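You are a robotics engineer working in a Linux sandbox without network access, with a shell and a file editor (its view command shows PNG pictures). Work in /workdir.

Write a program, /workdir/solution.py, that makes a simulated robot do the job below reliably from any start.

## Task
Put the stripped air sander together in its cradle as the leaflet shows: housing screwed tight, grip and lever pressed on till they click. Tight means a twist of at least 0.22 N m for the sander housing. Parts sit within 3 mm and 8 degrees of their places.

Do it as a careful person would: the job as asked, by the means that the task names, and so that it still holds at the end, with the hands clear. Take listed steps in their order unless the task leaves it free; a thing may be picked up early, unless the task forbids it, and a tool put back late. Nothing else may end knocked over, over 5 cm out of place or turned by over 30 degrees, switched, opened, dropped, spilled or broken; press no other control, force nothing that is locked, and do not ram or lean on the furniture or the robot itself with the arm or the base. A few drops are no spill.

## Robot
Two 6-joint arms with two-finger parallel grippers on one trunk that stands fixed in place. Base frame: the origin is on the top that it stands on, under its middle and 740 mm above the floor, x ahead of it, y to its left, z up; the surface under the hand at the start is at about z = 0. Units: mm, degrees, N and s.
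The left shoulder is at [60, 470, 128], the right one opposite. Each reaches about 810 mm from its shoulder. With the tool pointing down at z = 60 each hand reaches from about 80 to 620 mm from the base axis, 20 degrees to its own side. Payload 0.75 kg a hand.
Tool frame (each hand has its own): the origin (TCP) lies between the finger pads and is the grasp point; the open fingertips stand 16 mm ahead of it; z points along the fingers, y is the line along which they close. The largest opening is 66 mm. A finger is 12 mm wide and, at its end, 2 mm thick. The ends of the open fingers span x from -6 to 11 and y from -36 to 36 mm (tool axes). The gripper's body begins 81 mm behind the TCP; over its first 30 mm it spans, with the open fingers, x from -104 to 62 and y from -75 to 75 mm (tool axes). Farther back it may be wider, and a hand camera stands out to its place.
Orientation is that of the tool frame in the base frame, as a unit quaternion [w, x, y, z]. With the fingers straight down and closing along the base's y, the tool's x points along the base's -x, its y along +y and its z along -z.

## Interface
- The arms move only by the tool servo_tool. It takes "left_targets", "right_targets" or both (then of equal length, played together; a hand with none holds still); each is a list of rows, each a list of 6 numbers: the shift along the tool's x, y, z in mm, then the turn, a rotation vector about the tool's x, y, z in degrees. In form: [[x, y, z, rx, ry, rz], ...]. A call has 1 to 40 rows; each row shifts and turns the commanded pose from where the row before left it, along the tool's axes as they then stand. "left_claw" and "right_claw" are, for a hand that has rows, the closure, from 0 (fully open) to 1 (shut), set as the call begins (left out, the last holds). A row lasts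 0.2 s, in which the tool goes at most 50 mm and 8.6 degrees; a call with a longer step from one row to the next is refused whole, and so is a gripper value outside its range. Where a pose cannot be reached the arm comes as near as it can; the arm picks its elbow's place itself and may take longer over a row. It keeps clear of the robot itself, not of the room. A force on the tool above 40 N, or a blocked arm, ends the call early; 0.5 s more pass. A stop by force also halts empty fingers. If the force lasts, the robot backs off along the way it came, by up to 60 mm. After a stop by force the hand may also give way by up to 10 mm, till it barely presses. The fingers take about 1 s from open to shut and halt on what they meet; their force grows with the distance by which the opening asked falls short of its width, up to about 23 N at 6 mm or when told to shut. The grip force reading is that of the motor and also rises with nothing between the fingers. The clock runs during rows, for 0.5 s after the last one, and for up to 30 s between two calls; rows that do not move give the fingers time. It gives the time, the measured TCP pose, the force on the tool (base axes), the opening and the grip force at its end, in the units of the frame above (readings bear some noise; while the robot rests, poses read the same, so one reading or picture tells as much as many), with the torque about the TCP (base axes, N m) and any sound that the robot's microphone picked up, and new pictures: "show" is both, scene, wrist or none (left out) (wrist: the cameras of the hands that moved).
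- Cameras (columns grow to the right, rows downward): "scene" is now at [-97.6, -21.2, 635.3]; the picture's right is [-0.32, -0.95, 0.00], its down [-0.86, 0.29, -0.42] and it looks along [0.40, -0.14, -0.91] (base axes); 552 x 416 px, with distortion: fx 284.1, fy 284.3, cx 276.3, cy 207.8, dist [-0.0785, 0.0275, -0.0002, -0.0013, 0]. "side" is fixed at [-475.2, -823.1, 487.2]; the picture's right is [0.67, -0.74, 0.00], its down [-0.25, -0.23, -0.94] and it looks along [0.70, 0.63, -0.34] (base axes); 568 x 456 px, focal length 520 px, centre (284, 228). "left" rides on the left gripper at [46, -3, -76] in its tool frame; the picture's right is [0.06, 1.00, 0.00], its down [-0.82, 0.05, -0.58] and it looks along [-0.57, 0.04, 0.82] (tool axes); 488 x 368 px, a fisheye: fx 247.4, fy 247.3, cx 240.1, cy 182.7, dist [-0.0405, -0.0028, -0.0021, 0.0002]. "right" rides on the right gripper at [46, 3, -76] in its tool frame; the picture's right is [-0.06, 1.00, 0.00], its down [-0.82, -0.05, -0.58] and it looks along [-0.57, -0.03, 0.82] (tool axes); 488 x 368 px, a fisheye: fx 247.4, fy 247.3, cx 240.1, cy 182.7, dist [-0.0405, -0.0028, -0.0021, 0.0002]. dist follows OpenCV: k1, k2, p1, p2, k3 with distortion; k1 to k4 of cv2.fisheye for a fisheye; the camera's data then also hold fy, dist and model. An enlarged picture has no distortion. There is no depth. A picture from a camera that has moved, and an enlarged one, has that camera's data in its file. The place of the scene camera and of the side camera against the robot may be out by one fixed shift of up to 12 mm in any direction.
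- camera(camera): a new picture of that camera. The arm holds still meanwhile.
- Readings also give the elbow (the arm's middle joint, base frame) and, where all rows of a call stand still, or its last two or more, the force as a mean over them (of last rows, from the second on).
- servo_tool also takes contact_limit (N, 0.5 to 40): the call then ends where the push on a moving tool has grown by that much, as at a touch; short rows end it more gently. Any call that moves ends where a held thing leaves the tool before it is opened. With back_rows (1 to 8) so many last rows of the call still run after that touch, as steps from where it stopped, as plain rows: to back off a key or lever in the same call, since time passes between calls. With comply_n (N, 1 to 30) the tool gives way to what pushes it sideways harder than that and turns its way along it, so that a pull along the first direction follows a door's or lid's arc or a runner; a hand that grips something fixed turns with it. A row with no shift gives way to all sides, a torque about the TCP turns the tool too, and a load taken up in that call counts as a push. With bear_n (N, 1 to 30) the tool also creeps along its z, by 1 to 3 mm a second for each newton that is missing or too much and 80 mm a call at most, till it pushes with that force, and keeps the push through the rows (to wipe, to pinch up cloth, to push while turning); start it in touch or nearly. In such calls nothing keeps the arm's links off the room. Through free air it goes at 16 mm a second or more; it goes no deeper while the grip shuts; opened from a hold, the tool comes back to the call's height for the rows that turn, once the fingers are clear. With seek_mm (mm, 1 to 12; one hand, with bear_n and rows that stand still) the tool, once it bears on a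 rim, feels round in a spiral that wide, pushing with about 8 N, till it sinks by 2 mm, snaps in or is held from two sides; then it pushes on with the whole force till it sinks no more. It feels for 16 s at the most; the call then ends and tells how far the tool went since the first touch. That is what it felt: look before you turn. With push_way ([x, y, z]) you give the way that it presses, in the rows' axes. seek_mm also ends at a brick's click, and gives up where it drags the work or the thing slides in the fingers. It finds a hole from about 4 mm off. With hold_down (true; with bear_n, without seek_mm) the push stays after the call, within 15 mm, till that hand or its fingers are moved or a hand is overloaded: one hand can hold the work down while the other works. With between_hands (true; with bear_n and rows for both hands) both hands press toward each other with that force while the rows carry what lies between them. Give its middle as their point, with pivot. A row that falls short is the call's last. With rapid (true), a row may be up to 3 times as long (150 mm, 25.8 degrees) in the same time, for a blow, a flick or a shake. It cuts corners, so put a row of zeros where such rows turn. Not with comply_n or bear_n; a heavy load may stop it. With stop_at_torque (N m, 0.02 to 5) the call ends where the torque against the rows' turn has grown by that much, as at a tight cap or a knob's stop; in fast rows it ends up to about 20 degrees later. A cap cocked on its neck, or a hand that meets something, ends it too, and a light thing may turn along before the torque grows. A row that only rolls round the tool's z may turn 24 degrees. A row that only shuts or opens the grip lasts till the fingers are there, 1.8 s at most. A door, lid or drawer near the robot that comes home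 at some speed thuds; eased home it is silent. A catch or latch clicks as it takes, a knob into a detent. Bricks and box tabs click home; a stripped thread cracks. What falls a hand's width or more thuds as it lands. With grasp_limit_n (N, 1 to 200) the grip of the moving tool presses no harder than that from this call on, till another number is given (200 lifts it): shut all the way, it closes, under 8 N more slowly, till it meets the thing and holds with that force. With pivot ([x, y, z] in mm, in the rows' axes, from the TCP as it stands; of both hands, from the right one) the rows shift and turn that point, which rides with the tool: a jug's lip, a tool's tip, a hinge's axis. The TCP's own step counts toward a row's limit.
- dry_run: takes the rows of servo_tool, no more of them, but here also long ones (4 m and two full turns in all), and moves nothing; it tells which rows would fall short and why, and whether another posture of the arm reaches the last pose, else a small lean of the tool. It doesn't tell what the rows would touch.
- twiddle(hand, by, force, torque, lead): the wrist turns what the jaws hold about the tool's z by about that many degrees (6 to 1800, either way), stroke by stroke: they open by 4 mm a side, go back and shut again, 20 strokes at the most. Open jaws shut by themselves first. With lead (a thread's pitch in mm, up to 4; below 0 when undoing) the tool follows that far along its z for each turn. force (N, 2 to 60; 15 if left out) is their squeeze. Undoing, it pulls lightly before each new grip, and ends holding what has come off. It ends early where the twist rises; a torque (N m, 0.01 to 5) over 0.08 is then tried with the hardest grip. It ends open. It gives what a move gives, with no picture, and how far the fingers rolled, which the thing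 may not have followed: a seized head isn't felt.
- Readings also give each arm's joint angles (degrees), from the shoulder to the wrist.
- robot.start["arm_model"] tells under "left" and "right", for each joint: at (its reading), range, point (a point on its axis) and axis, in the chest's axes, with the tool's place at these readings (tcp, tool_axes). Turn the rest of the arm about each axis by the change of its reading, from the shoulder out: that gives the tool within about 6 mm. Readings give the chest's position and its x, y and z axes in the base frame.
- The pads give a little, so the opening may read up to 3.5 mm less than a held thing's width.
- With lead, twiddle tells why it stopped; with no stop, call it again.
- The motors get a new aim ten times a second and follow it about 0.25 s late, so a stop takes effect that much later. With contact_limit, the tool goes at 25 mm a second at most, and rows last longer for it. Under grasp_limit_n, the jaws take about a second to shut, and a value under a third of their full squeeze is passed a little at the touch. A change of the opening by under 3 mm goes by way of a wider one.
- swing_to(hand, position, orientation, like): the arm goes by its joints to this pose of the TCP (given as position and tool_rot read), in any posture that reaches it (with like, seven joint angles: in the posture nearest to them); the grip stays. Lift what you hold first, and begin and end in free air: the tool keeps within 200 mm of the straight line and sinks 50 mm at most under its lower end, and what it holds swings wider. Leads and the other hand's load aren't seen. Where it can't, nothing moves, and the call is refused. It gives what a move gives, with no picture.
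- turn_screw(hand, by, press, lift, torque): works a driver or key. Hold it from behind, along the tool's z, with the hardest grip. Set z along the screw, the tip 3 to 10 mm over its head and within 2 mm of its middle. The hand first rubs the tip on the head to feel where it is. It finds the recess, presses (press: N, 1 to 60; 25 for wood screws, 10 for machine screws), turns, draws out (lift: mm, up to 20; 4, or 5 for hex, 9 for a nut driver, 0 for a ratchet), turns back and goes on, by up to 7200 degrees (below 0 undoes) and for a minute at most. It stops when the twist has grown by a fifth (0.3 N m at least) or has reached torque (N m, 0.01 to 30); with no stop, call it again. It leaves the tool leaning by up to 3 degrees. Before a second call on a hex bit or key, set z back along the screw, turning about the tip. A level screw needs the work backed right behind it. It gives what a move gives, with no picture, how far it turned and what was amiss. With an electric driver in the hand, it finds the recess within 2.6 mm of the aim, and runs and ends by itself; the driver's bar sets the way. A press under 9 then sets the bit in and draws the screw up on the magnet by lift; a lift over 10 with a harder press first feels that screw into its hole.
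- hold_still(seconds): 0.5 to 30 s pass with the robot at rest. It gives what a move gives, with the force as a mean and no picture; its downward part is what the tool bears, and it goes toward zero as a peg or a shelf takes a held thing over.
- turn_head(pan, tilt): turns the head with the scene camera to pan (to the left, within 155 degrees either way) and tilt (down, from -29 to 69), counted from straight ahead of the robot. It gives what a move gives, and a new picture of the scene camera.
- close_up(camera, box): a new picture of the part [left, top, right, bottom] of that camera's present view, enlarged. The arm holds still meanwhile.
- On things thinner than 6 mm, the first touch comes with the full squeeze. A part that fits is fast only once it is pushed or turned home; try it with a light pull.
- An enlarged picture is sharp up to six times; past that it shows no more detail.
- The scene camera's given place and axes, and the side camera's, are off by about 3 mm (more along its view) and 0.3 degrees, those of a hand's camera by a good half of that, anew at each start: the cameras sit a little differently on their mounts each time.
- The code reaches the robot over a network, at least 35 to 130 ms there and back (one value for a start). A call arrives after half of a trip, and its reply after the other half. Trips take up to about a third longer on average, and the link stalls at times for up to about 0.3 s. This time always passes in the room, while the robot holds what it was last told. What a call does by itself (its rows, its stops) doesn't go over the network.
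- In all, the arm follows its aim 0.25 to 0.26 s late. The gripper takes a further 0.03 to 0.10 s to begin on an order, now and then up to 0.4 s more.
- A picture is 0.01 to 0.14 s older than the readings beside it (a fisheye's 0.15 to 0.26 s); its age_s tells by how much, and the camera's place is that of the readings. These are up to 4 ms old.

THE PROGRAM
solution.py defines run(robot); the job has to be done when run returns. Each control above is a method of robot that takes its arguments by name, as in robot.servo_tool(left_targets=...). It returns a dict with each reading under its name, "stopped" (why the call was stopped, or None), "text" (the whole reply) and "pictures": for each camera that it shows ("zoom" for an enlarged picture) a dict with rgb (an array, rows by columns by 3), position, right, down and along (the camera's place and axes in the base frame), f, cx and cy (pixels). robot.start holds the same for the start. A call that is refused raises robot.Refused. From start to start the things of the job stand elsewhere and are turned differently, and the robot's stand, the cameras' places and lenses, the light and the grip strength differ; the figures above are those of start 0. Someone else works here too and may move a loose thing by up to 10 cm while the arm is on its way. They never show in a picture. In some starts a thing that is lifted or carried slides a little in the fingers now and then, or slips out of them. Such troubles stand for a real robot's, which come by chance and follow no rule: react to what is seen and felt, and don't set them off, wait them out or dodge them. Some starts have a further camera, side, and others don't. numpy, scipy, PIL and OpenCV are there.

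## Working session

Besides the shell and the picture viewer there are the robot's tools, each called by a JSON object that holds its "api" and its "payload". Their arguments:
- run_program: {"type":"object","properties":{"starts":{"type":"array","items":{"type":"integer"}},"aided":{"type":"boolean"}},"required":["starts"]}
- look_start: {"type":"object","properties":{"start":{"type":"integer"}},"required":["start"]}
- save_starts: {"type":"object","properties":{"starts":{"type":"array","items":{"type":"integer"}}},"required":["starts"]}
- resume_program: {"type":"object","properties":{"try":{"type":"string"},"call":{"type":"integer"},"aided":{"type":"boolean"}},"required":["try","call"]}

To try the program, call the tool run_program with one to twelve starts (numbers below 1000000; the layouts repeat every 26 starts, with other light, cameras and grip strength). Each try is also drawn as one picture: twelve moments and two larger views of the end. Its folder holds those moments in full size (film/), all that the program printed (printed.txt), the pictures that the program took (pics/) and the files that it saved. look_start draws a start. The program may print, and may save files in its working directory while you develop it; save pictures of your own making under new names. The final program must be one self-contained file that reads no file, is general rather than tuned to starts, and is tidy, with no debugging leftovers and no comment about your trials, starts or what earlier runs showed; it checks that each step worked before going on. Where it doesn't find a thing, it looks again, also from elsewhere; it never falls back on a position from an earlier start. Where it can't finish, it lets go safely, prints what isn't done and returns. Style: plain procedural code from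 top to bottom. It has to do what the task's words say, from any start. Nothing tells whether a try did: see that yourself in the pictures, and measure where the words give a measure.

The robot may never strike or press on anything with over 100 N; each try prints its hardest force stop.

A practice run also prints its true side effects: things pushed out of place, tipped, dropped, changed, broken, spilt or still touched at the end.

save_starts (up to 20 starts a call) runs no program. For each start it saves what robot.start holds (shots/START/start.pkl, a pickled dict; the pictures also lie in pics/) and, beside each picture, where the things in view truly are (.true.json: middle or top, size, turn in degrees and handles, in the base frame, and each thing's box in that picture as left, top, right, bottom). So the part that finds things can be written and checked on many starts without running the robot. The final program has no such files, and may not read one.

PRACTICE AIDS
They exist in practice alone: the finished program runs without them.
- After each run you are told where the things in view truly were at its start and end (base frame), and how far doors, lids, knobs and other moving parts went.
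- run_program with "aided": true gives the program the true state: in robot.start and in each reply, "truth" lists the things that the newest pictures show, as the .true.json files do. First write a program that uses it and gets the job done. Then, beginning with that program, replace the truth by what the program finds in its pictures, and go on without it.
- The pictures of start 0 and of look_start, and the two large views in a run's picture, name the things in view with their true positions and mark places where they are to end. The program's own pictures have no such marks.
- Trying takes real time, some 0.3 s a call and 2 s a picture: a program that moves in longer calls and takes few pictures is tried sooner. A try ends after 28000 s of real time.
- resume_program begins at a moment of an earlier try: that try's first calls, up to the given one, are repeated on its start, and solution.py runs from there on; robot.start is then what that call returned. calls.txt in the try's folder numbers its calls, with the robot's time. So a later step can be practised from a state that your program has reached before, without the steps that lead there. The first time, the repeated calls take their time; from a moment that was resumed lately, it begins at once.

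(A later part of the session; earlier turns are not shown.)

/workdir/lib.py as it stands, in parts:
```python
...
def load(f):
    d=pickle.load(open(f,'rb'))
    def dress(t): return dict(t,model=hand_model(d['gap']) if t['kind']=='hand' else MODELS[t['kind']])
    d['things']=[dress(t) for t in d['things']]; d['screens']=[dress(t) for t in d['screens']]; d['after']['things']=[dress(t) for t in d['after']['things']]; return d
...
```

```bash
cd /workdir && cat src/g_parts.py
```

```text
# ---------------------------------------------------------------- finding parts

def detail(thing):
    return apply(thing['T'], thing['model']['middle']), thing['model']['radius'] + 10


def loose(kind, T, sideways, up, tilt, twist):
    return body(kind, T, (sideways, sideways, up, tilt, tilt, twist * bool(MODELS[kind]['period'])))


def surroundings(arm, shot):
    return [hand_in(arm, shot), *(body(name, T) for name, T in arm['places'].items())]


def rust_at(shot, T, points):
    """How much of the vanes' colour a shot shows at points of a thing at T."""
    view = shot['views'][-1]
    return sample(view, project(view, shot['T'], apply(T, points)[None]), 1)[0, :, 3]


def vane_rust(shot, T):
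    """Bright light can bleach a vane's top, so its sides count as well."""
    return np.percentile(rust_at(shot, T, list(itertools.product(range(-4, 5), (-1.2, 0, 1.2), range(9, 22, 3)))), 80)


def is_there(shot, part, least):
    """Whether a fitted part is truly there: a vane tells by its colour, the two plates differ by the pocket."""
    if part['kind'] == 'vane':
        return part['match'] > least and vane_rust(shot, part['T']) > 12
    if 'plate' in part['kind'] and part['match'] > least:
        plate = body('upper plate', part['T'])
        fit(shot, [plate], (1.0,))
        return (plate['matches'][1] > 0.45) == (part['kind'] == 'upper plate')
    return part['match'] > least


def confirm(arm, shot, kind, guess):
    """The pose of a part of this kind that a shot shows near a guess, or None."""
    part = loose(kind, guess, 3, 0.3, 0, 6)
    fit(shot, [part], (3, 2, 1.5, 1, 0.7), surroundings(arm, shot))
    return part['T'] if is_there(shot, part, 0.6) else None


def candidates(view, eye, kind, middle, levels):
    """Scores and poses of what looks like a part of this kind, on any of these levels near middle."""
    yaws = np.arange(0, MODELS[kind]['period'] or 1, 6)
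    return [found for z in levels for found in scan(view, eye, [kind], middle, 135, 1.5, yaws, z)[:3] if found[0] > 0.3]


def look_down(arm, point):
    hand = arm['hand']
    view = viewpoint(point, bearing_from(hand, point), lean_to_reach(hand, point), 185)
    move(arm, raised(tool_pose(arm), 10), view, pace=40, opening=66)
    if arm['adrift']:
        swing(arm, view)
    return dict(look(arm, (point, 135)), slack=np.zeros(6))


def park(arm):
    if norm(tool_pose(arm)[:3, 3] - PARKED[arm['hand']][:3, 3]) > 40:
        move(arm, raised(tool_pose(arm), max(10, 200 - height(arm))), PARKED[arm['hand']], pace=40)
        swing(arm, PARKED[arm['hand']])


def likely_places(arm, kind, levels):
    """Look over the whole table with the head camera; gives places that may hold the part, best first."""
    robot, found = arm['robot'], []
    park(arm)
    view = robot.turn_head(pan=-10, tilt=62)['pictures']['scene']
    eye = camera_pose(view)
    for x, y in itertools.product((110, 350), (-500, -260, -20, 220)):
        zoom = enlarge(robot, 'scene', view, eye, np.array([x, y, 20.0]), 165)
        found += candidates(zoom, eye, kind, (x, y), levels)
    places = []
    for _, T in sorted(found, key=lambda pair: -pair[0]):
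        if all(norm(T[:3, 3] - place) > 70 for place in places):
            places.append(T[:3, 3])
    return places[:4]


def askew_fits(arm, kind, place):
    """Fits of a part at any height near a place, level or tilted."""
    shot = look_down(arm, np.r_[place[:2], 35])
    view, screens, period = shot['views'][-1], surroundings(arm, shot), MODELS[kind]['period']
    for tilt, z in itertools.product((0, 13, 25), range(0, 110, 14)):
        found = [pair for spin in np.unique(np.arange(6) * period / 6)
                 for pair in scan(view, shot['T'], [kind], place, 60, 2.5, np.arange(0, 360, 20), z, ry(tilt) @ rz(spin))[:1]]
        for _, guess in sorted(found, key=lambda pair: -pair[0])[:2]:
            part = loose(kind, guess, 5, 8, 6, 20)
            fit(shot, [part], (3, 2, 2, 1.5, 1), screens)
            for _, spun in scan(view, inv(part['T']) @ shot['T'], [kind], (0, 0), 1, 1, np.arange(0, period or 1, 4))[:1]:
                part['T'] = part['T'] @ spun
            fit(shot, [part], (2, 1.5, 1, 0.7), screens)
            if tilt_of(part['T']) < 32 and -8 < part['T'][2, 3] < 125 and is_there(shot, part, 0.58):
                yield part


def find(arm, kind, levels, hints=()):
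    """The pose of a part that stands on one of these levels; looks first at the hints, then everywhere.

    Failing that, the part may have come to rest askew near a spot where something went wrong.
    """
    for places in hints, None:
        for place in likely_places(arm, kind, levels) if places is None else places:
            shot = look_down(arm, np.r_[place[:2], levels[0] + 10])
            for z in levels:
                for _, guess in candidates(shot['views'][-1], shot['T'], kind, place, [z]):
                    if (T := confirm(arm, shot, kind, guess)) is not None:
                        return T
    fits = [part for spot in arm['trouble spots'] for place in spot + ring(35, 0, n=3) for part in askew_fits(arm, kind, place)]
    if not fits:
        raise Mishap(f'cannot find the {kind}')
    return max(fits, key=lambda part: part['match'])['T']


def find_holder(arm):
    """Look at the vane holder and note where it is now; gives the shot."""
    places = arm['places']
    shot = look_down(arm, places['holder'][:3, 3])
    for _, guess in scan(shot['views'][0], shot['T'], ['holder'], places['holder'][:2, 3], 130, 3, np.arange(0, 180, 3))[:2]:
        holder = loose('holder', guess, 5, 0, 0, 3)
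        fit(shot, [holder], (5, 3, 2, 1, 0.8), [hand_in(arm, shot)])
        if holder['match'] > 0.7:
            places['holder'] = holder['T']
            return shot
    raise Mishap('cannot find the vane holder')


def find_vane(arm):
    """Of the vanes in the holder, the one that is farthest from the shoulder; None if it is empty."""
    shot = find_holder(arm)
    stands = [arm['places']['holder'] @ flat(x, 0, 10) for x in range(-64, 65, 32)]
    least = max(12, *(vane_rust(shot, T) / 2 for T in stands))
    for stand in sorted(stands, key=lambda T: -norm(T[:3, 3] - shoulder(arm['hand']))):
        if vane_rust(shot, stand) > least:
            return stand
    return None


def measure(arm, kind, T):
    """Where a part that should be near T truly is."""
    part = loose(kind, T, 4, 0.5, 5, 4) if kind == 'vane' else loose(kind, T, 4, 3, 5 * (tilt_of(T) > 1), 5)
    shot = dict(look(arm, detail(part)), slack=np.zeros(6))
    fit(shot, [part], (4, 3, 2, 1, 0.6, 0.4, 0.4), surroundings(arm, shot))
    if not is_there(shot, part, 0.5):
        raise Mishap(f'the {kind} is no longer where it was')
    return part['T']


def facing(kind, T, yaw):
    """Of the poses in which a part looks the same as in T, the one turned nearest to yaw."""
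    period = MODELS[kind]['period']
    return T @ flat(yaw=yaw - yaw_of(T) - (wrap(yaw - yaw_of(T), period) if period else 0))


def upright(T, z):
    """T set upright about the point of its axis at height z."""
    return flat(*apply(T, [0, 0, z]) - z * UP, yaw_of(T))


# ---------------------------------------------------------------- handling parts
# A grasp is the tool's pose in the frame of a part.  arm['load'] is the kind of part in the fingers and
# arm['held'] its pose in the tool frame.  built holds the kind and the pose on the cradle of each part of the work.

SNAP_FITS = ('grip', 'lever')
SLIPS = ((0, 0), (4, 0), (8, 0), (-4, 0), (0, 9), (0, -9), (4, 9), (4, -9))


def holding(arm):
    width = MODELS[arm['load']]['width'] if arm['load'] else np.inf
    return max(width - 4.5, 0.8) < arm['gap'] < width + 1.5


def take_hold(arm, kind, T, grasp):
    """Come down on a part that is at T, along its axis, and shut the fingers on it."""
    tips = grasp @ FINGERTIPS
    if settle(arm, T @ raised(tips, MODELS[kind]['height'] + 10 - tips[2, 3]), within=1.0):
        lower(arm, (T @ tips)[2, 3], axis=T[:3, 2])
    if height(arm) > (T @ tips)[2, 3] + 3:
        raise Mishap(f'cannot get the fingers round the {kind}')
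    ease(arm)
    set_fingers(arm, 0)
    arm['load'], arm['held'] = kind, inv(tool_pose(arm)) @ T
    if not holding(arm):
        raise Mishap(f'the fingers have missed the {kind}')


def reach_for(arm, kind, T, grasp):
    """Go to a thing that was seen at T, measure it from close by and take hold of it; gives its pose.

    The hand follows the tilt of a thing that lies askew; a vane or the grip rights itself in the fingers.
    """
    def to_take(pose):
        return upright(pose, level) if tilt_of(pose) < 6 or kind in ('vane', 'grip') else pose

    shape, level = MODELS[kind], apply(grasp, TIP)[2]
    over = to_take(T) @ raised(grasp, shape['height'] - level + 15)
    move(arm, raised(over, 30), over, pace=40, opening=shape['width'] + 12)
    T = to_take(measure(arm, kind, T))
    take_hold(arm, kind, T, grasp)
    return T


def drag(arm, kind, T, grasp, step):
    reach_for(arm, kind, T, grasp)
    move(arm, moved(tool_pose(arm), np.r_[step, 0, 0, 0]), pace=4)
    let_go(arm, 80)


def pick(arm, kind, T, grasp):
    T = reach_for(arm, kind, T, grasp)
    if arm['home'] is None:
        arm['home'] = upright(T, 0)
    move(arm, raised(tool_pose(arm), 55), pace=10)
    if not holding(arm):
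        raise Mishap(f'the {kind} has slipped out of the fingers')


def best_fit(shot, parts, screens):
    """Fit guesses at a part, the likeliest first, till one is good; gives the best."""
    best = None
    for part in parts:
        fit(shot, [part], (3, 2, 1, 0.6, 0.4, 0.4), screens)
        if best is None or part['match'] > best['match'] + 0.03:
            best = part
        if best['match'] > part['model']['good']:
            break
    return best


def sight_work(arm, built, guide, part):
    """Take a shot of the work and of a part at it; correct the arm's model, the foot's pose and the guide's.

    Gives the shot and what may hide the part in it.
    """
    cradle = body('cradle', arm['places']['cradle'])
    work = {name: body(kind, cradle['T'] @ T) for name, (kind, T) in built.items()}
    for name in {'foot', guide}:
        work[name]['slack'] = np.array([1, 1, 0, 0, 0, 0.7] if name == 'foot' else [1, 1, 1, 0, 0, 4.0])
    marks = [cradle, *(thing for thing in work.values() if thing['slack'].any())]
    shot = look(arm, (cradle['T'][:3, 3] + 30 * UP, 110), detail(part))
    fit(shot, marks, (4, 3, 2, 1, 0.6, 0.5), [hand_in(arm, shot), part, *(t for t in work.values() if not t['slack'].any())])
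    if cradle['match'] < 0.5:
        raise Mishap('cannot make out the cradle')
    believe(arm, shot)
    shot['slack'] = np.zeros(6)
    if guide == 'rotor' and work[guide]['match'] < 0.75:
        turned = (dict(work[guide], T=work[guide]['T'] @ flat(yaw=yaw)) for yaw in (0, 12, -12, 24, -24, 36))
        work[guide] = best_fit(shot, turned, [hand_in(arm, shot), part, work['foot']])
    for name in {'foot', guide}:
        if work[name]['match'] > 0.5:
            built[name] = (built[name][0], inv(cradle['T']) @ work[name]['T'])
    return shot, [hand_in(arm, shot), *work.values()]


def placed(arm, built, name):
    return arm['places']['cradle'] @ built[name][1]


def check_held(arm, built, guide):
    """Measure where the tool is against the work, and how the part sits in the fingers."""
    kind = arm['load']
    if not holding(arm):
        raise Mishap('the part has slipped out of the fingers')
    shot, screens = sight_work(arm, built, guide, body(kind, tool_pose(arm) @ arm['held']))
    tips = tool_pose(arm) @ FINGERTIPS
    guesses = (raised(tips @ frame(ry(tilt), -TIP @ ry(tilt).T) @ arm['held'], -drop)
               for drop, tilt in SLIPS if kind != 'vane' or not tilt)
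    part = best_fit(shot, (loose(kind, T, 2, 1.5, 3, 3) for T in guesses), [dict(screens[0], model=hand_model(arm['gap'] + 2.6))])
    if part['match'] < 0.65 * part['model']['good']:
        raise Mishap(f'cannot make out the {kind} in the fingers')
    arm['held'] = inv(tool_pose(arm)) @ part['T']


def resting_poses(shot, kind, T):
    """Guesses at a part that should be at T, but may stand proud or be turned."""
    yaws = np.arange(0, MODELS[kind]['period'], 2)
    for z in (0, 4, 9, 15, 22, 30, 38):
        yield raised(T, z)
        if len(yaws):
            for _, turned in scan(shot['views'][-1], shot['T'], [kind], T[:2, 3], 1, 1, yaws, T[2, 3] + z)[:1]:
                yield facing(kind, turned, yaw_of(T))


def inspect(arm, kind, built, guide, seat, grasp):
    """Where a part that should be at seat, on the guide, truly is; None if it isn't on the work."""
    T = placed(arm, built, guide) @ seat
    view = raised(T @ grasp, max(118, T[2, 3] + MODELS[kind]['height'] + 22) - apply(T @ grasp, TIP)[2])
    if norm(between(tool_pose(arm), view)) > 12:
        move(arm, raised(tool_pose(arm), max(0, apply(view, TIP)[2] - height(arm))), raised(view, 10), view)
    shot, screens = sight_work(arm, built, guide, body(kind, T))
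    T = placed(arm, built, guide) @ seat
    part = best_fit(shot, (loose(kind, guess, 1, 3, 2, 5) for guess in resting_poses(shot, kind, T)), screens)
    return part['T'] if is_there(shot, part, 0.55) and part['T'][2, 3] > T[2, 3] - 4 else None


def feed(arm, z):
    """Lower the held part to about height z, wiggling it where it catches; if it then sinks too far, it is drawn back."""
    for push, radius in ((4, 3), (7, 5), (10, 0)):
        if lower(arm, z, arm['held'], push, 3.5) or height(arm, arm['held']) < z + 2.5 or arm['snapped']:
            return True
        if not radius or not holding(arm):
            return False
        wiggle(arm, radius)
        if (sunk := z - height(arm, arm['held'])) > 1 and not arm['snapped']:
            move(arm, raised(tool_pose(arm), sunk + 2), pace=4)


def press_home(arm):
    """Press the held part on till it is heard to snap in."""
    for _ in range(7):
        if arm['snapped'] or strain(arm) > 11 or slide(arm, -2 * UP, pace=1.5)['stopped']:
            break
    return arm['snapped']


def insert(arm, built, guide, seat, entry, end):
    """Bring the held part over its seat on the guide, and down from height entry, where it meets the work, to end."""
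    def hovering(clear):
        T = placed(arm, built, guide) @ seat
        return raised(T, entry + clear - T[2, 3])

    kind, high = arm['load'], hovering(15) @ inv(arm['held'])
    move(arm, raised(tool_pose(arm), max(0, high[2, 3] - 10 - tool_pose(arm)[2, 3])), raised(high, 15), high)
    for _ in range(4):
        check_held(arm, built, guide)
        if settle(arm, hovering(4), arm['held']) and feed(arm, end) and (kind not in SNAP_FITS or press_home(arm)):
            return
        ease(arm)
        move(arm, raised(tool_pose(arm), 18 + entry - height(arm, arm['held'])), pace=10)
    raise Mishap(f'the {kind} does not go in')


def let_go(arm, z):
    """Open the fingers a little and draw them straight up to height z."""
    width = max(arm['gap'], MODELS[arm['load']]['width'] if arm['load'] else 0)
    ease(arm)
    set_fingers(arm, width + np.clip(width, 5, 8))
    arm['load'] = None
    move(arm, raised(tool_pose(arm), max(z - height(arm), 2)), pace=10)


def put_down(arm, T):
    """Set the held part down at T, by the arm's model alone, and draw the hand up."""
    over = raised(T, 30) @ inv(arm['held'])
    move(arm, raised(tool_pose(arm), 20), raised(over, 80), over)
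    settle(arm, raised(T, 10), arm['held'])
    feed(arm, T[2, 3] - 1)
    let_go(arm, T[2, 3] + 60)


def free_hand(arm):
    """After a mishap: note the spot, put a part that is still held back where it came from, and withdraw the arm."""
    spot = tool_pose(arm)[:3, 3]
    if height(arm) < 185 and all(norm((spot - other)[:2]) > 40 for other in arm['trouble spots']):
        arm['trouble spots'].append(spot)
    if holding(arm) and arm['home'] is not None:
        put_down(arm, arm['home'])
    let_go(arm, 150)
    park(arm)


def sits_right(kind, T, goal):
    return T is not None and kind not in SNAP_FITS and (abs(between(goal, T)) < (2, 2, 1.6, 3, 3, 7)).all()


def install(arm, built, name, kind, guide, seat, grasp, entry, end, levels, hints=(), yaw=None):
    """One try at fetching a part and putting it at seat, on the guide; an earlier try may have left it on the work.

    The hand takes it facing yaw, or else straight ahead, as nearly as the part allows.
    """
    T = inspect(arm, kind, built, guide, seat, grasp) if arm['brought'] == name else None
    if not sits_right(kind, T, placed(arm, built, guide) @ seat):
        if T is None:
            T = find(arm, kind, levels, hints)
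            T = facing(kind, T, (bearing_from(arm['hand'], T[:3, 3]) if yaw is None else yaw) - wrap(yaw_of(grasp) + 180))
        pick(arm, kind, T, grasp)
        arm['brought'], arm['snapped'] = name, False
        insert(arm, built, guide, seat, entry, end)
        let_go(arm, max(118, end + MODELS[kind]['height'] + 20))
        if kind in SNAP_FITS:
            T = placed(arm, built, guide) @ seat
        elif not sits_right(kind, T := inspect(arm, kind, built, guide, seat, grasp), placed(arm, built, guide) @ seat):
            raise Mishap(f'the {kind} does not sit right')
    built[name] = (kind, inv(arm['places']['cradle']) @ T)


def clear_of(floor, grasp):
    """The least height of a part at which the fingers that hold it stay clear of a floor."""
    return floor + 1.5 - apply(grasp, TIP)[2] + 5 * abs(grasp[2, 0])
```

```bash
cd /workdir && cat src/h_job.py src/t_vane.py src/x_dev.py src/y_drop.py; cat t40.py; cat sh.py; cat lib.py
```

```text
# ---------------------------------------------------------------- the job
# Heights are those over the table.  The bench holds both arms and what has been built.

def take_turn(bench, hand):
    """Park the other arm; gives the arm that is to work."""
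    park(bench['left' if hand == 'right' else 'right'])
    bench['working'] = hand
    return bench[hand]


def get_bearings(bench, name):
    for hand in SIDE:
        swing(bench[hand], PARKED[hand])
    boards = find_boards(bench['robot'])
    arm = take_turn(bench, 'right')
    arm['places'] = survey(arm, boards, [('rest', 0, 190), ('holder', 0, 170), ('cradle', 100, 170),
                                         ('cradle', 0, 200), ('cradle', -100, 170)])
    arm = take_turn(bench, 'left')
    arm['places'] = survey(arm, boards, [('tray', -60, 170), ('cradle', 0, 200), ('cradle', 20, 150), ('tray', 0, 210)])


def stack_part(bench, name, kind, seat, entry, depth, floor):
    """Take a motor part from the tray, depth below its top, and put it at its seat on the foot."""
    arm, built = take_turn(bench, 'left'), bench['built']
    T = placed(arm, built, 'foot') @ seat
    tip = T[:3, 3] + (MODELS[kind]['height'] - depth) * UP
    grasp = inv(T) @ tool_at(tip, bearing_from('left', tip), lean_to_reach('left', tip))
    install(arm, built, name, kind, 'foot', seat, grasp, entry, max(T[2, 3] + 0.5, clear_of(floor, grasp)),
            (18, 12, 0), [arm['places'][board][:3, 3] for board in ('tray', 'cradle')])


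def prepare_vanes(bench, name):
    """If the holder is too near the shoulder, slide it out a little."""
    arm = take_turn(bench, 'right')
    find_holder(arm)
    T = facing('holder', arm['places']['holder'], bearing_from('right', arm['places']['holder'][:3, 3]))
    travel = min(150 - norm((apply(T, [-64, 0, 0]) - shoulder('right'))[:2]), 34)
    on_cradle = inv(arm['places']['cradle']) @ T
    while travel > 0 and (abs(apply(on_cradle, corners(0, 80 + travel, -20, 20, 0))[:, :2]) < (99, 84)).all(1).any():
        travel -= 2
    if travel > 10:
        drag(arm, 'holder', T, tool_at([0, 0, 7], 0, lean_to_reach('right', T[:3, 3])), travel * T[:3, 0])


def read_rotor(bench):
    """Look down on the rotor and note its empty slots; True instead if a vane has been left on top of the motor."""
    arm, built = bench['right'], bench['built']
    top = apply(placed(arm, built, 'rotor'), [0, 0, 22])
    move(arm, raised(tool_pose(arm), 10), viewpoint(top, bearing_from('right', top), 0, 60), opening=40)
    shot, _ = sight_work(arm, built, 'rotor', body('cylinder', placed(arm, built, 'cylinder')))
    slots = {angle: placed(arm, built, 'rotor') @ flat(yaw=angle) for angle in SLOTS}
    lands = np.vstack([ring(r, 22, n=90)[5:14] for r in (11, 13, 15)] + [ring(23.7, 22, n=90)[:18]])
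    if sum((rust_at(shot, T, lands) > 15).sum() for T in slots.values()) > 3:
        return True
    middle = np.linspace([11, 0, 21], [15, 0, 21], 9)
    bench['empty'] = [angle for angle, T in slots.items() if np.median(rust_at(shot, T, middle)) < 7]
    return False


def stand_vane(arm):
    """Stand a fallen vane up on top of the housing; gives its pose.

    It is laid there, taken again with the fingers leaning forward, and put down with them leaning back.
    """
    stage = flat(*find(arm, 'housing', (0,))[:3, 3] + [-21, 0, 64], -90)
    T = find(arm, 'lying vane', (16.2, 11.4, 0, 79), arm['trouble spots'][::-1])
    ahead = bearing_from('right', T[:3, 3])
    T = facing('lying vane', T, ahead)
    pick(arm, 'lying vane', T, tool_at([0, 0, 0], 0, lean_to_reach('right', T[:3, 3]) * np.cos(np.radians(yaw_of(T) - ahead))))
    put_down(arm, stage)
    pick(arm, 'lying vane', stage, tool_at([-2, 0, 2.3], 0, 45))
    put_down(arm, stage @ frame(ry(90), (-1.6, 0, 10.5)))
    return stage @ flat(yaw=90)


def fit_vane(bench, name, remaining):
    """The slot that points back at the arm comes first: its vane is held with the fingers leaning the other way."""
    arm, built = take_turn(bench, 'right'), bench['built']
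    stray = arm['brought'] == name and read_rotor(bench)
    if len(bench['empty']) <= remaining:
        return
    rotor = placed(arm, built, 'rotor')
    away, angle = max((abs(wrap(yaw_of(rotor) + a - bearing_from('right', rotor[:3, 3]))), a) for a in bench['empty'])
    way, lean = (1, -15) if away < 146 else (-1, 10)
    seat = flat(yaw=angle) @ flat(12.1 if np.cos(np.radians(angle)) > 0.5 else 12.5, yaw=90 * (1 - way))
    grasp = tool_at([2 * way, 0, 15.5], 0, lean)
    T = inspect(arm, 'vane', built, 'rotor', seat, grasp) if stray else find_vane(arm)
    if T is None:
        T = stand_vane(arm)
    elif not stray:
        T = facing('vane', T, bearing_from('right', T[:3, 3]))
    pick(arm, 'vane', T, grasp)
    arm['brought'] = name
    insert(arm, built, 'rotor', seat, 79, clear_of(79.5, grasp))
    let_go(arm, 110)
    if read_rotor(bench) or len(bench['empty']) > remaining:
        raise Mishap('the vane is not in its slot')


def housing_grasp(yaw):
    """A grasp with the wrist's axis on the housing's."""
    return tool_at(rz(yaw) @ [-TIP[0], 0, 48], yaw)


def set_housing(bench, name):
    """The thread takes three whole turns, so the housing is set on facing the way that it is to end."""
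    arm = take_turn(bench, 'right')
    install(arm, bench['built'], name, 'housing', 'foot', flat(z=44, yaw=-2), housing_grasp(180), 93, 43, (0,))


def sight_housing(arm, built, T, yaw):
    """Measure the housing, which should be near T, with the hand facing yaw; notes its pose and gives it."""
    work = {'foot': built['foot']}
    T = inspect(arm, 'housing', work, 'foot', inv(placed(arm, work, 'foot')) @ T, housing_grasp(yaw - yaw_of(T)))
    if T is None:
        raise Mishap('cannot make out the housing')
    built.update(work, housing=('housing', inv(arm['places']['cradle']) @ T))
    return T


def tighten_housing(bench, name):
    """Turn the housing, stroke by stroke, till the twist has built up; the wrist's own friction is taken off."""
    arm, built = take_turn(bench, 'right'), bench['built']
    ahead, idle = bearing_from('right', placed(arm, built, 'foot')[:3, 3]), [0.11]
    for _ in range(8):
        T = sight_housing(arm, built, placed(arm, built, 'housing'), ahead + 130)
        take_hold(arm, 'housing', upright(T, 48), housing_grasp(ahead + 130 - yaw_of(T)))
        reply, twists = roll(arm, 135 - arm['q'][5], 8, stop_at_torque=0.15), [0, 0]
        if not reply['stopped']:
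            idle.append(reply['right_moment'][2])
        while reply['stopped'] and len(twists) < 13 and min(twists[-2:]) < TWIST + 0.08:
            twists.append(roll(arm, 2.7, 1)['right_moment'][2] - np.median(idle))
        built['housing'] = ('housing', inv(arm['places']['cradle']) @ tool_pose(arm) @ arm['held'])
        let_go(arm, T[2, 3] + 86)
        if max(map(min, zip(twists, twists[1:]))) >= TWIST:
            if sight_housing(arm, built, placed(arm, built, 'foot') @ flat(z=40), ahead)[2, 3] > 41.3:
                raise Mishap('the housing binds before it is down')
            return
    raise Mishap('the housing does not get tight')


def find_lever(arm):
    """The lever's pose, and the way that a hand has to face beside it."""
    T = find(arm, 'lever', (13,), [arm['places']['rest'][:3, 3]])
    return T, wrap(yaw_of(T) + 90, 180)


def fit_grip(bench, name):
    """The fingers keep clear of the lever beside the grip, and the hand of the leaflet behind it."""
    arm, built = take_turn(bench, 'right'), bench['built']
    housing, (lever, across) = placed(arm, built, 'housing'), find_lever(arm)
    seat = flat(z=58, yaw=bearing_from('right', housing[:3, 3]) - yaw_of(housing))
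    install(arm, built, name, 'grip', 'housing', seat, tool_at([1.7, 0, 8], 0), housing[2, 3] + 64, housing[2, 3] + 59.5,
            (14, 12, 0), [lever[:3, 3], housing[:3, 3]], across + np.copysign(30, across))


def prepare_lever(bench, name):
    """If the lever is too near the shoulder, slide its rest out a little by the collar that bore the grip."""
    arm = take_turn(bench, 'right')
    lever, across = find_lever(arm)
    out = (apply(lever, [36, 0, 0]) - shoulder('right')) * [1, 1, 0]
    if norm(out) < 176:
        collar = facing('collar', find(arm, 'collar', (11.2,), [lever[:3, 3]]), across)
        drag(arm, 'collar', collar, tool_at([0, 0, 2], 0), out / norm(out) * min(188 - norm(out), 36))


def fit_lever(bench, name):
    arm, built = take_turn(bench, 'right'), bench['built']
    housing = placed(arm, built, 'housing')
    install(arm, built, name, 'lever', 'housing', flat(20.7, 0, 38.3), tool_at([36, 0, 12], 180), housing[2, 3] + 45,
            housing[2, 3] + 39.5, (13,), [arm['places']['rest'][:3, 3], housing[:3, 3]])


TWIST = 0.28        # N m; a margin over what the task calls tight
STEPS = [
    ('survey', get_bearings),
    ('lower bearing', stack_part, 'bearing', flat(z=44), 94, 3.5, 46.3),
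    ('lower plate', stack_part, 'lower plate', flat(z=48), 94, 9, 48),
    ('cylinder', stack_part, 'cylinder', flat(0.6, 0, 57), 86, 14, 57),
    ('rotor', stack_part, 'rotor', flat(-1, 0, 57), 94, 6, 79),
    ('vane holder', prepare_vanes),
    *((f'vane {number + 1}', fit_vane, 4 - number) for number in range(5)),
    ('upper plate', stack_part, 'upper plate', flat(z=79), 94, 8, 79),
    ('upper bearing', stack_part, 'bearing', flat(z=84), 94, 3.5, 86.5),
    ('housing', set_housing),
    ('tightening the housing', tighten_housing),
    ('grip', fit_grip),
    ('lever rest', prepare_lever),
    ('lever', fit_lever),
]


def try_step(bench, name, step, *details):
    for _ in range(6):
        try:
            step(bench, name, *details)
            bench[bench['working']].update(home=None, snapped=False)
            return True
        except (Mishap, bench['robot'].Refused) as mishap:
            print(f'{name}: {mishap}')
            free_hand(bench[bench['working']])
    return False


def run(robot):
    bench = {'robot': robot, 'left': new_arm(robot, 'left'), 'right': new_arm(robot, 'right'), 'working': 'right',
             'built': {'foot': ('foot', np.eye(4))}, 'empty': SLOTS}
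    for number, step in enumerate(STEPS):
        if not try_step(bench, *step):
            print('Not done: ' + ', '.join(name for name, *_ in STEPS[number:]))
            break
    else:
        print('The sander is assembled.')
    for hand in SIDE:
        park(bench[hand])

import random
def vane_truth(arm,label):
    arm['robot'].camera(camera='right'); p=apply(tool_pose(arm),TIP)
    v=[t for t in DEV.get('truth',[]) if t['name']=='rotor vane']; t=min(v,key=lambda t:norm(np.array(t['centre'])-p)) if v else None
    print('TRUTH',label,t and (t['centre'],t['tilt'],t['yaw']),'believed',arm['load'] and (apply(tool_pose(arm)@arm['held'],MODELS[arm['load']]['middle']),round(tilt_of(tool_pose(arm)@arm['held']),1)),'q',arm['q'].round())
_let_go0=let_go
def let_go(arm,z):
    l=arm['load']
    if l: vane_truth(arm,'before release')
    _let_go0(arm,z)
    if l: vane_truth(arm,'after release')
def drop_vane(bench,name,n):
    arm=take_turn(bench,'right'); R=random.Random(n+int(arm['places']['holder'][0,3]*100))
    T=find_vane(arm); T=facing('vane',T,bearing_from('right',T[:3,3])); pick(arm,'vane',T,tool_at([2,0,15.5],0,-15))
    f=R.choice([0,.15,.3,.45,.6]); goal=placed(arm,bench['built'],'foot')[:3,3]; d=(goal-T[:3,3])*f; d[2]=40*f
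    move(arm,moved(tool_pose(arm),np.r_[d,0,0,0])@flat(yaw=R.uniform(-40,40))); arm['load']=None; send(arm,[raised(arm['told'],4*k) for k in (1,2,3)],20)
    free_hand(arm); arm['robot'].camera(camera='scene'); print('DROPPED',[(t['centre'],t['tilt'],t['yaw']) for t in DEV['truth'] if t['name']=='rotor vane' and t['tilt']>10])
def save_vane(bench,name):
    arm=take_turn(bench,'right'); T=stand_vane(arm); pick(arm,'vane',T,tool_at([2,0,15.5],0,-15)); vane_truth(arm,'final'); print('SAVED')
    move(arm,tool_at([250,-620,40],0)); set_fingers(arm,20); arm['load']=None; move(arm,tool_at([250,-620,200],0)); arm['trouble spots']=[]
STEPS=[STEPS[0],STEPS[5],('drop a',drop_vane,1),('save a',save_vane),('drop b',drop_vane,2),('save b',save_vane)]
import pickle, time, base64, zlib
from PIL import Image
np.set_printoptions(precision=2,suppress=True,linewidth=200)
DEV=dict(n=0,calls=0,log=[],t=0,tag='')
_fit=fit
def slim(shot): return dict(shot,views=[{k:v for k,v in w.items() if isinstance(k,str)} for w in shot['views']])
def bare(t): return {k:v for k,v in t.items() if k!='model'}
def fit(shot,things,reaches,screens=()):
    before=dict(shot=slim(shot),things=[bare(t) for t in things],reaches=reaches,screens=[bare(t) for t in screens],tag=DEV['tag'],gap=DEV.get('gap'),call=DEV['calls'])
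    _fit(shot,things,reaches,screens)
    DEV['n']+=1; name=f"f{DEV['n']:03d}_{things[-1]['kind'].replace(' ','')}"
    before['after']=dict(T=shot['T'],things=[bare(t) for t in things]); pickle.dump(before,open(name+'.pkl','wb'))
    print(f"   [{name} c{DEV['calls']}]",between(before['shot']['T'],shot['T']) if shot['slack'].any() else '',*[f"{t['kind']} m{t['match']:.2f}/{t['seen']} {between(b['T'],t['T']) if t['slack'].any() else ''}" for t,b in zip(things,before['things'])])
_hand_model=hand_model
def hand_model(gap): DEV['gap']=gap; return _hand_model(gap)
_settle=settle
def settle(arm,goal,point=FINGERTIPS,*a,**k):
    c=DEV['calls']; DEV['watch']=(arm,goal,point,[]); ok=_settle(arm,goal,point,*a,**k); W=DEV.pop('watch')[3]
    print(f"   settle c{DEV['calls']} {ok}",*[w[:3].round(1) for w in W],W[-1][3:].round(1)); DEV['goal']=goal; return ok
_note=note
def note(arm,reply):
    r=_note(arm,reply)
    if 'watch' in DEV: a,g,p,W=DEV['watch']; W.append(between(g,tool_pose(a)@p))
    return r
_lower=lower
def lower(arm,z,point=FINGERTIPS,*a,**k):
    g=DEV.get('goal',tool_pose(arm)@point); g=raised(g,z-g[2,3]); DEV['watch']=(arm,g,point,[]); ok=_lower(arm,z,point,*a,**k); W=DEV.pop('watch')[3]
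    print(f"   lower to {z:.1f} c{DEV['calls']} {ok}",*[w[:3].round(1) for w in W],W[-1][3:].round(1) if W else '','F',DEV['last'].get(arm['hand']+'_force')); return ok
class Spy:
    def __init__(s,r): s.r=r; s.start=r.start; s.Refused=r.Refused
    def __getattr__(s,name):
        def call(**kw):
            DEV['calls']+=1; r=getattr(s.r,name)(**kw); DEV['t']=r.get('time_s',DEV['t'])
            if 'time_s' in r and 'left_force' in r: DEV['last']=r
            if 'truth' in r: DEV['truth']=r['truth']
            extra=[l for l in r['text'].split('\n') if not l.startswith(('time_s','left_','right_','chest','head pan','taken','left joints allow','right joints allow'))]
            if extra and name not in('camera','close_up'): print(f"   <{name} c{DEV['calls']}>",*extra,sep=' | ')
            return r
        return call
def snap(name,camera,point,radius):
    r=DEV['robot']; v=r.camera(camera=camera)['pictures'][camera]
    Image.fromarray(enlarge(r,camera,v,camera_pose(v),np.array(point,float),radius)['rgb']).save(name+'.png')
def keep(bench,k,tag=''):
    def strip(a): return {x:(dict(y,rgb=y['rgb']*0) if x=='lens' else y) for x,y in a.items() if x!='robot'}
    pickle.dump((k,DEV['calls'],{x:(strip(y) if x in SIDE else y) for x,y in bench.items() if x!='robot'}),open(f'state_{k}{tag}.pkl','wb')); print(f"== step {k}{tag} at call {DEV['calls']} t {DEV['t']}")
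def logged(name,show):
    f=globals()[name]
    def g(*a,**k):
        r=f(*a,**k); print(f"   {name} c{DEV['calls']}",show(r,*a)); return r
    globals()[name]=g
logged('take_hold',lambda r,arm,*a:arm['gap'])
logged('check_held',lambda r,arm,*a:(arm['held'][:3,3],arm['held'][2,:3],arm['gap']))
logged('inspect',lambda r,arm,kind,built,guide,seat,grasp:(kind,None if r is None else between(placed(arm,built,guide)@seat,r),None if r is None else between(placed(arm,built,'foot'),r)[[2,5]]))
logged('roll',lambda r,arm,*a:(round(arm['q'][5],1),r['right_moment'][2]))
logged('read_rotor',lambda r,bench:(r,bench['empty'],round(yaw_of(bench['built']['rotor'][1]),1)))
logged('wiggle',lambda r,arm,*a:a)
logged('press_home',lambda r,arm:(r,round(height(arm,arm['held']),1),DEV['last']['right_force']))
_try=try_step
if RESUME is not None:
    def new_arm(robot,hand): return {'robot':robot}
NAMES=[s[0] for s in STEPS]; DEV['sum']=[]
def try_step(bench,name,step,*details):
    k=NAMES.index(name)
    if RESUME is not None and 'resumed' not in DEV:
        DEV['resumed'],DEV['calls'],old=pickle.loads(zlib.decompress(base64.b64decode(RESUME))); DEV['last']=bench['robot'].start
        for x,y in old.items():
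            if x in SIDE: bench[x].update(y)
            else: bench[x]=y
    if k<DEV.get('resumed',0) or (k and ONLY is not None and k not in ONLY): return True
    keep(bench,k); DEV['bench'],DEV['k']=bench,k
    def spy(*a):
        try: return step(*a)
        except Exception as e: DEV['sum'].append(f"{name} c{DEV['calls']}: {e}"); raise
    return _try(bench,name,spy,*details)
_run=run
def run(robot):
    t0=time.time(); DEV['robot']=Spy(robot)
    try: _run(DEV['robot'])
    except Exception as e:
        import traceback; tb=traceback.extract_tb(e.__traceback__); DEV['sum'].append(f"FAILED {e!r} {[(f.name,f.lineno) for f in tb[2:]]}")
    print(' '*2600); print('real',round(time.time()-t0),'|',' | '.join(DEV['sum'])[:900])
import random
_send0,_take0,_try1,_feed0,_free0=send,take_hold,try_step,feed,free_hand
def plan(robot):
    seed=int(sum(abs(v) for v in robot.start['pictures']['scene']['position'])*1000); R=random.Random(seed); DEV['R']=R
    a,b=R.random()<.5,R.random()<.5
    DEV['drops']={15,17}|({1,2} if b else {3,4})|({6,7,8,9,10} if a else {11,12})|({13} if R.random()<.5 else set())
    DEV['skip']={14}|({11,12} if a else {5,6,7,8,9,10}); print('plan',DEV['drops'])
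def take_hold(arm,kind,*a):
    _take0(arm,kind,*a)
    if DEV['k'] in DEV['drops'] and kind not in('holder','collar'): DEV['drops'].discard(DEV['k']); DEV['fuse']=DEV['R'].randint(4,42); DEV['rows']=0
def drop(arm,rest):
    kind=arm['load']; at=(tool_pose(arm)@arm['held'])[:3,3]; n=DEV.pop('fuse'); arm['load']=None
    _send0(arm,(list(rest)+[arm['told'] if not len(rest) else rest[-1]]*3)[:3],min(arm['gap']+7,66))
    DEV['dropped']=(kind,at,DEV['rows']); raise Mishap(f"DROP {kind}")
def send(arm,commands,opening=None,**o):
    if 'fuse' in DEV and arm['load']:
        n=DEV['fuse']-DEV['rows']
        if n<len(commands):
            if n>0: _send0(arm,commands[:n]); DEV['rows']+=n
            drop(arm,commands[max(n,0):])
        DEV['rows']+=len(commands)
    return _send0(arm,commands,opening,**o)
def feed(arm,z):
    if 'fuse' in DEV: drop(arm,[])
    return _feed0(arm,z)
NAME={'bearing':'bearing','lower plate':'plate','upper plate':'plate'}
def free_hand(arm):
    _free0(arm)
    if 'dropped' in DEV:
        kind,at,n=DEV.pop('dropped'); r=DEV['robot']; k=DEV['k']
        v=r.camera(camera='scene')['pictures']['scene']; z=enlarge(r,'scene',v,camera_pose(v),np.r_[at[:2],30],110); Image.fromarray(z['rgb']).save(f'drop_{k}.png')
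        near=[t for t in DEV.get('truth',[]) if NAME.get(kind,kind) in t['name'] and 'rest' not in t['name'] and 'holder' not in t['name']]
        print('DROPPED',k,kind,'row',n,'from',at.round(),[{x:y for x,y in t.items() if x not in('box','handles','name')} for t in near]); keep(DEV['bench'],k,'d')
def try_step(bench,name,step,*details):
    k=NAMES.index(name)
    if k==0: plan(bench['robot'])
    if k in DEV['skip']: return True
    DEV['bench'],DEV['k']=bench,k; keep(bench,k)
    for attempt in range(1 if 6<=k<=10 else 3):
        try: step(bench,name,*details); print('OK',name,attempt); DEV['sum'].append(f'{k}ok{attempt}'); break
        except Exception as e:
            print(f'{name}: {e!r}'); DEV.pop('fuse',None)
            try: free_hand(bench[bench['working']])
            except Exception as e: print('free',repr(e))
    else: DEV['sum'].append(f'{k}FAIL'); bench[bench['working']].update(brought=None,home=None)
    return True
from lib import *
shape=np.vstack([block(-4.25,4.25,-1.2,1.2,0.4,20.6),block(-3.85,3.85,-1.6,1.6,0.4,20.6),block(-3.85,3.85,-1.2,1.2,0,21)])
shape=(shape-[0,0,10.5])[:,[2,0,1]]+[0,0,1.6]
ims=[]
for f,z in [('80/f020',0),('80/f021',0),('80/f027',0),('78/f020',12),('78/f021',12),('79/f040',0),('79/f041',0),('82/f041',0)]:
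    f='runs/039_start'+f+'_lyingvane.pkl'; out=[]
    for col in (RED,RUST):
        d=load(f); p=dict(d['after']['things'][0],model=model([],[(shape,col)],[shape],.6),slack=np.array([8,8,15,0,0,5.]))
        fit(d['shot'],[p],(2,2,1.5,1,.6,.4,.4,.4),d['screens']); out.append(f"z{p['T'][2,3]:.1f} m{p['match']:.2f}")
    print(f[14:22],z,out,'rust',rust_at(d['shot'],p['T'],[[x,0,3.2] for x in (-7,0,7)]).round(),p['T'][:2,3])
    ims.append(overlay(d['shot'],[p],d['screens']))
mont(ims,'tmp/a.png',4,.75)
"""python3 sh.py cols scale which files... -> tmp/a.png"""
from lib import *
a=sys.argv[1:]; refit='refit' in a; mont([shown(f,int(a[2]),refit) for f in a[3:] if f!='refit'],'tmp/a.png',int(a[0]),float(a[1]))
"""dev: load the sources (without the job) for offline tests"""
import glob,pickle,json,time,sys
from PIL import Image
from mont import mont
for f in sorted(glob.glob("/workdir/src/[a-h]_*.py")): exec(compile(open(f).read(),f,'exec'))
exec(open('/workdir/src/x_draw.py').read())
np.set_printoptions(precision=2,suppress=True,linewidth=200)
def load(f):
    d=pickle.load(open(f,'rb'))
    def dress(t): return dict(t,model=hand_model(d['gap']) if t['kind']=='hand' else MODELS[t['kind']])
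    d['things']=[dress(t) for t in d['things']]; d['screens']=[dress(t) for t in d['screens']]; d['after']['things']=[dress(t) for t in d['after']['things']]; return d
def shown(f,which=-1,refit=False,scale=1):
    d=load(f)
    if refit: fit(d['shot'],d['things'],d['reaches'],d['screens']); sh,th=d['shot'],d['things']
    else: sh,th=dict(d['shot'],T=d['after']['T']),d['after']['things']
    im=overlay(sh,th,d['screens'],which if which<len(sh['views']) else -1,scale,d['reaches'][-1]); cv2.putText(im,f[5:-4].replace('_start','/')+f" {th[-1]['match']:.2f}",(3,14),0,.5,(255,255,255),1,cv2.LINE_AA); return im
```

```bash
cd /workdir; ls shots; python3 - <<'E'
import json,glob
for d in sorted(glob.glob('shots/*'),key=lambda s:int(s.split('/')[1]))[:13]:
    T={}
    for f in glob.glob(d+'/**/*.true.json',recursive=True):
        j=json.load(open(f)); j=j if isinstance(j,list) else j.get('things',j)
        for t in j: T[t['name']]=t.get('centre',t.get('top'))
    print(d,{k[-12:]:[round(x) for x in v[:2]] for k,v in T.items() if any(s in k for s in('housing','leaflet','holder','rest','tray'))})
E
```

```text
0
1
10
11
12
2
3
4
5
6
7
8
9
shots/0 {'nder housing': [336, -309], 'lever rest': [310, -461], 'leaflet': [550, -410], 'vane holder': [60, -225]}
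shots/1 {'nder housing': [358, -322], 'lever rest': [274, -484], 'leaflet': [593, -390], 'vane holder': [93, -295]}
shots/2 {'nder housing': [397, -249], 'lever rest': [375, -454], 'leaflet': [583, -495]}
shots/3 {'nder housing': [329, -290]}
shots/4 {'nder housing': [313, -280], 'vane holder': [171, -258], 'leaflet': [513, -427]}
shots/5 {'nder housing': [361, -199], 'vane holder': [249, -279], 'leaflet': [528, -495]}
shots/6 {'nder housing': [324, -268]}
shots/7 {'nder housing': [345, -280]}
shots/8 {'nder housing': [357, -234], 'leaflet': [546, -435], 'lever rest': [312, -499], 'vane holder': [94, -235]}
shots/9 {'nder housing': [288, -230]}
shots/10 {'nder housing': [375, -270], 'lever rest': [356, -438]}
shots/11 {'nder housing': [360, -258], 'vane holder': [135, -302], 'lever rest': [366, -481]}
shots/12 {'nder housing': [325, -218]}
```

```bash
cd /workdir && grep -l "left the tool" runs/0[1-3]*/printed.txt | while read f; do echo $f $(grep -B400 "left the tool" $f | grep "== step" | tail -1) ; grep "left the tool" $f | cut -c1-220 | head -3; done
```

```text
runs/034_start2/printed.txt == step 11 at call 362 t 436.7
   <servo_tool c379> | stopped in row 8 (left hand): the held thing left the tool; the commanded pose is now the measured one
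runs/034_start6/printed.txt == step 17 at call 696 t 1021.6
   <servo_tool c713> | stopped in row 17 (right hand): the held thing left the tool; the commanded pose is now the measured one
runs/036_start35/printed.txt == step 12 at call 459 t 600.8
   <servo_tool c484> | stopped in row 3 (left hand): the held thing left the tool; the commanded pose is now the measured one
runs/037_start53/printed.txt == step 2 at call 84 t 102.7
   <servo_tool c101> | stopped in row 14 (left hand): the held thing left the tool; the commanded pose is now the measured one
```

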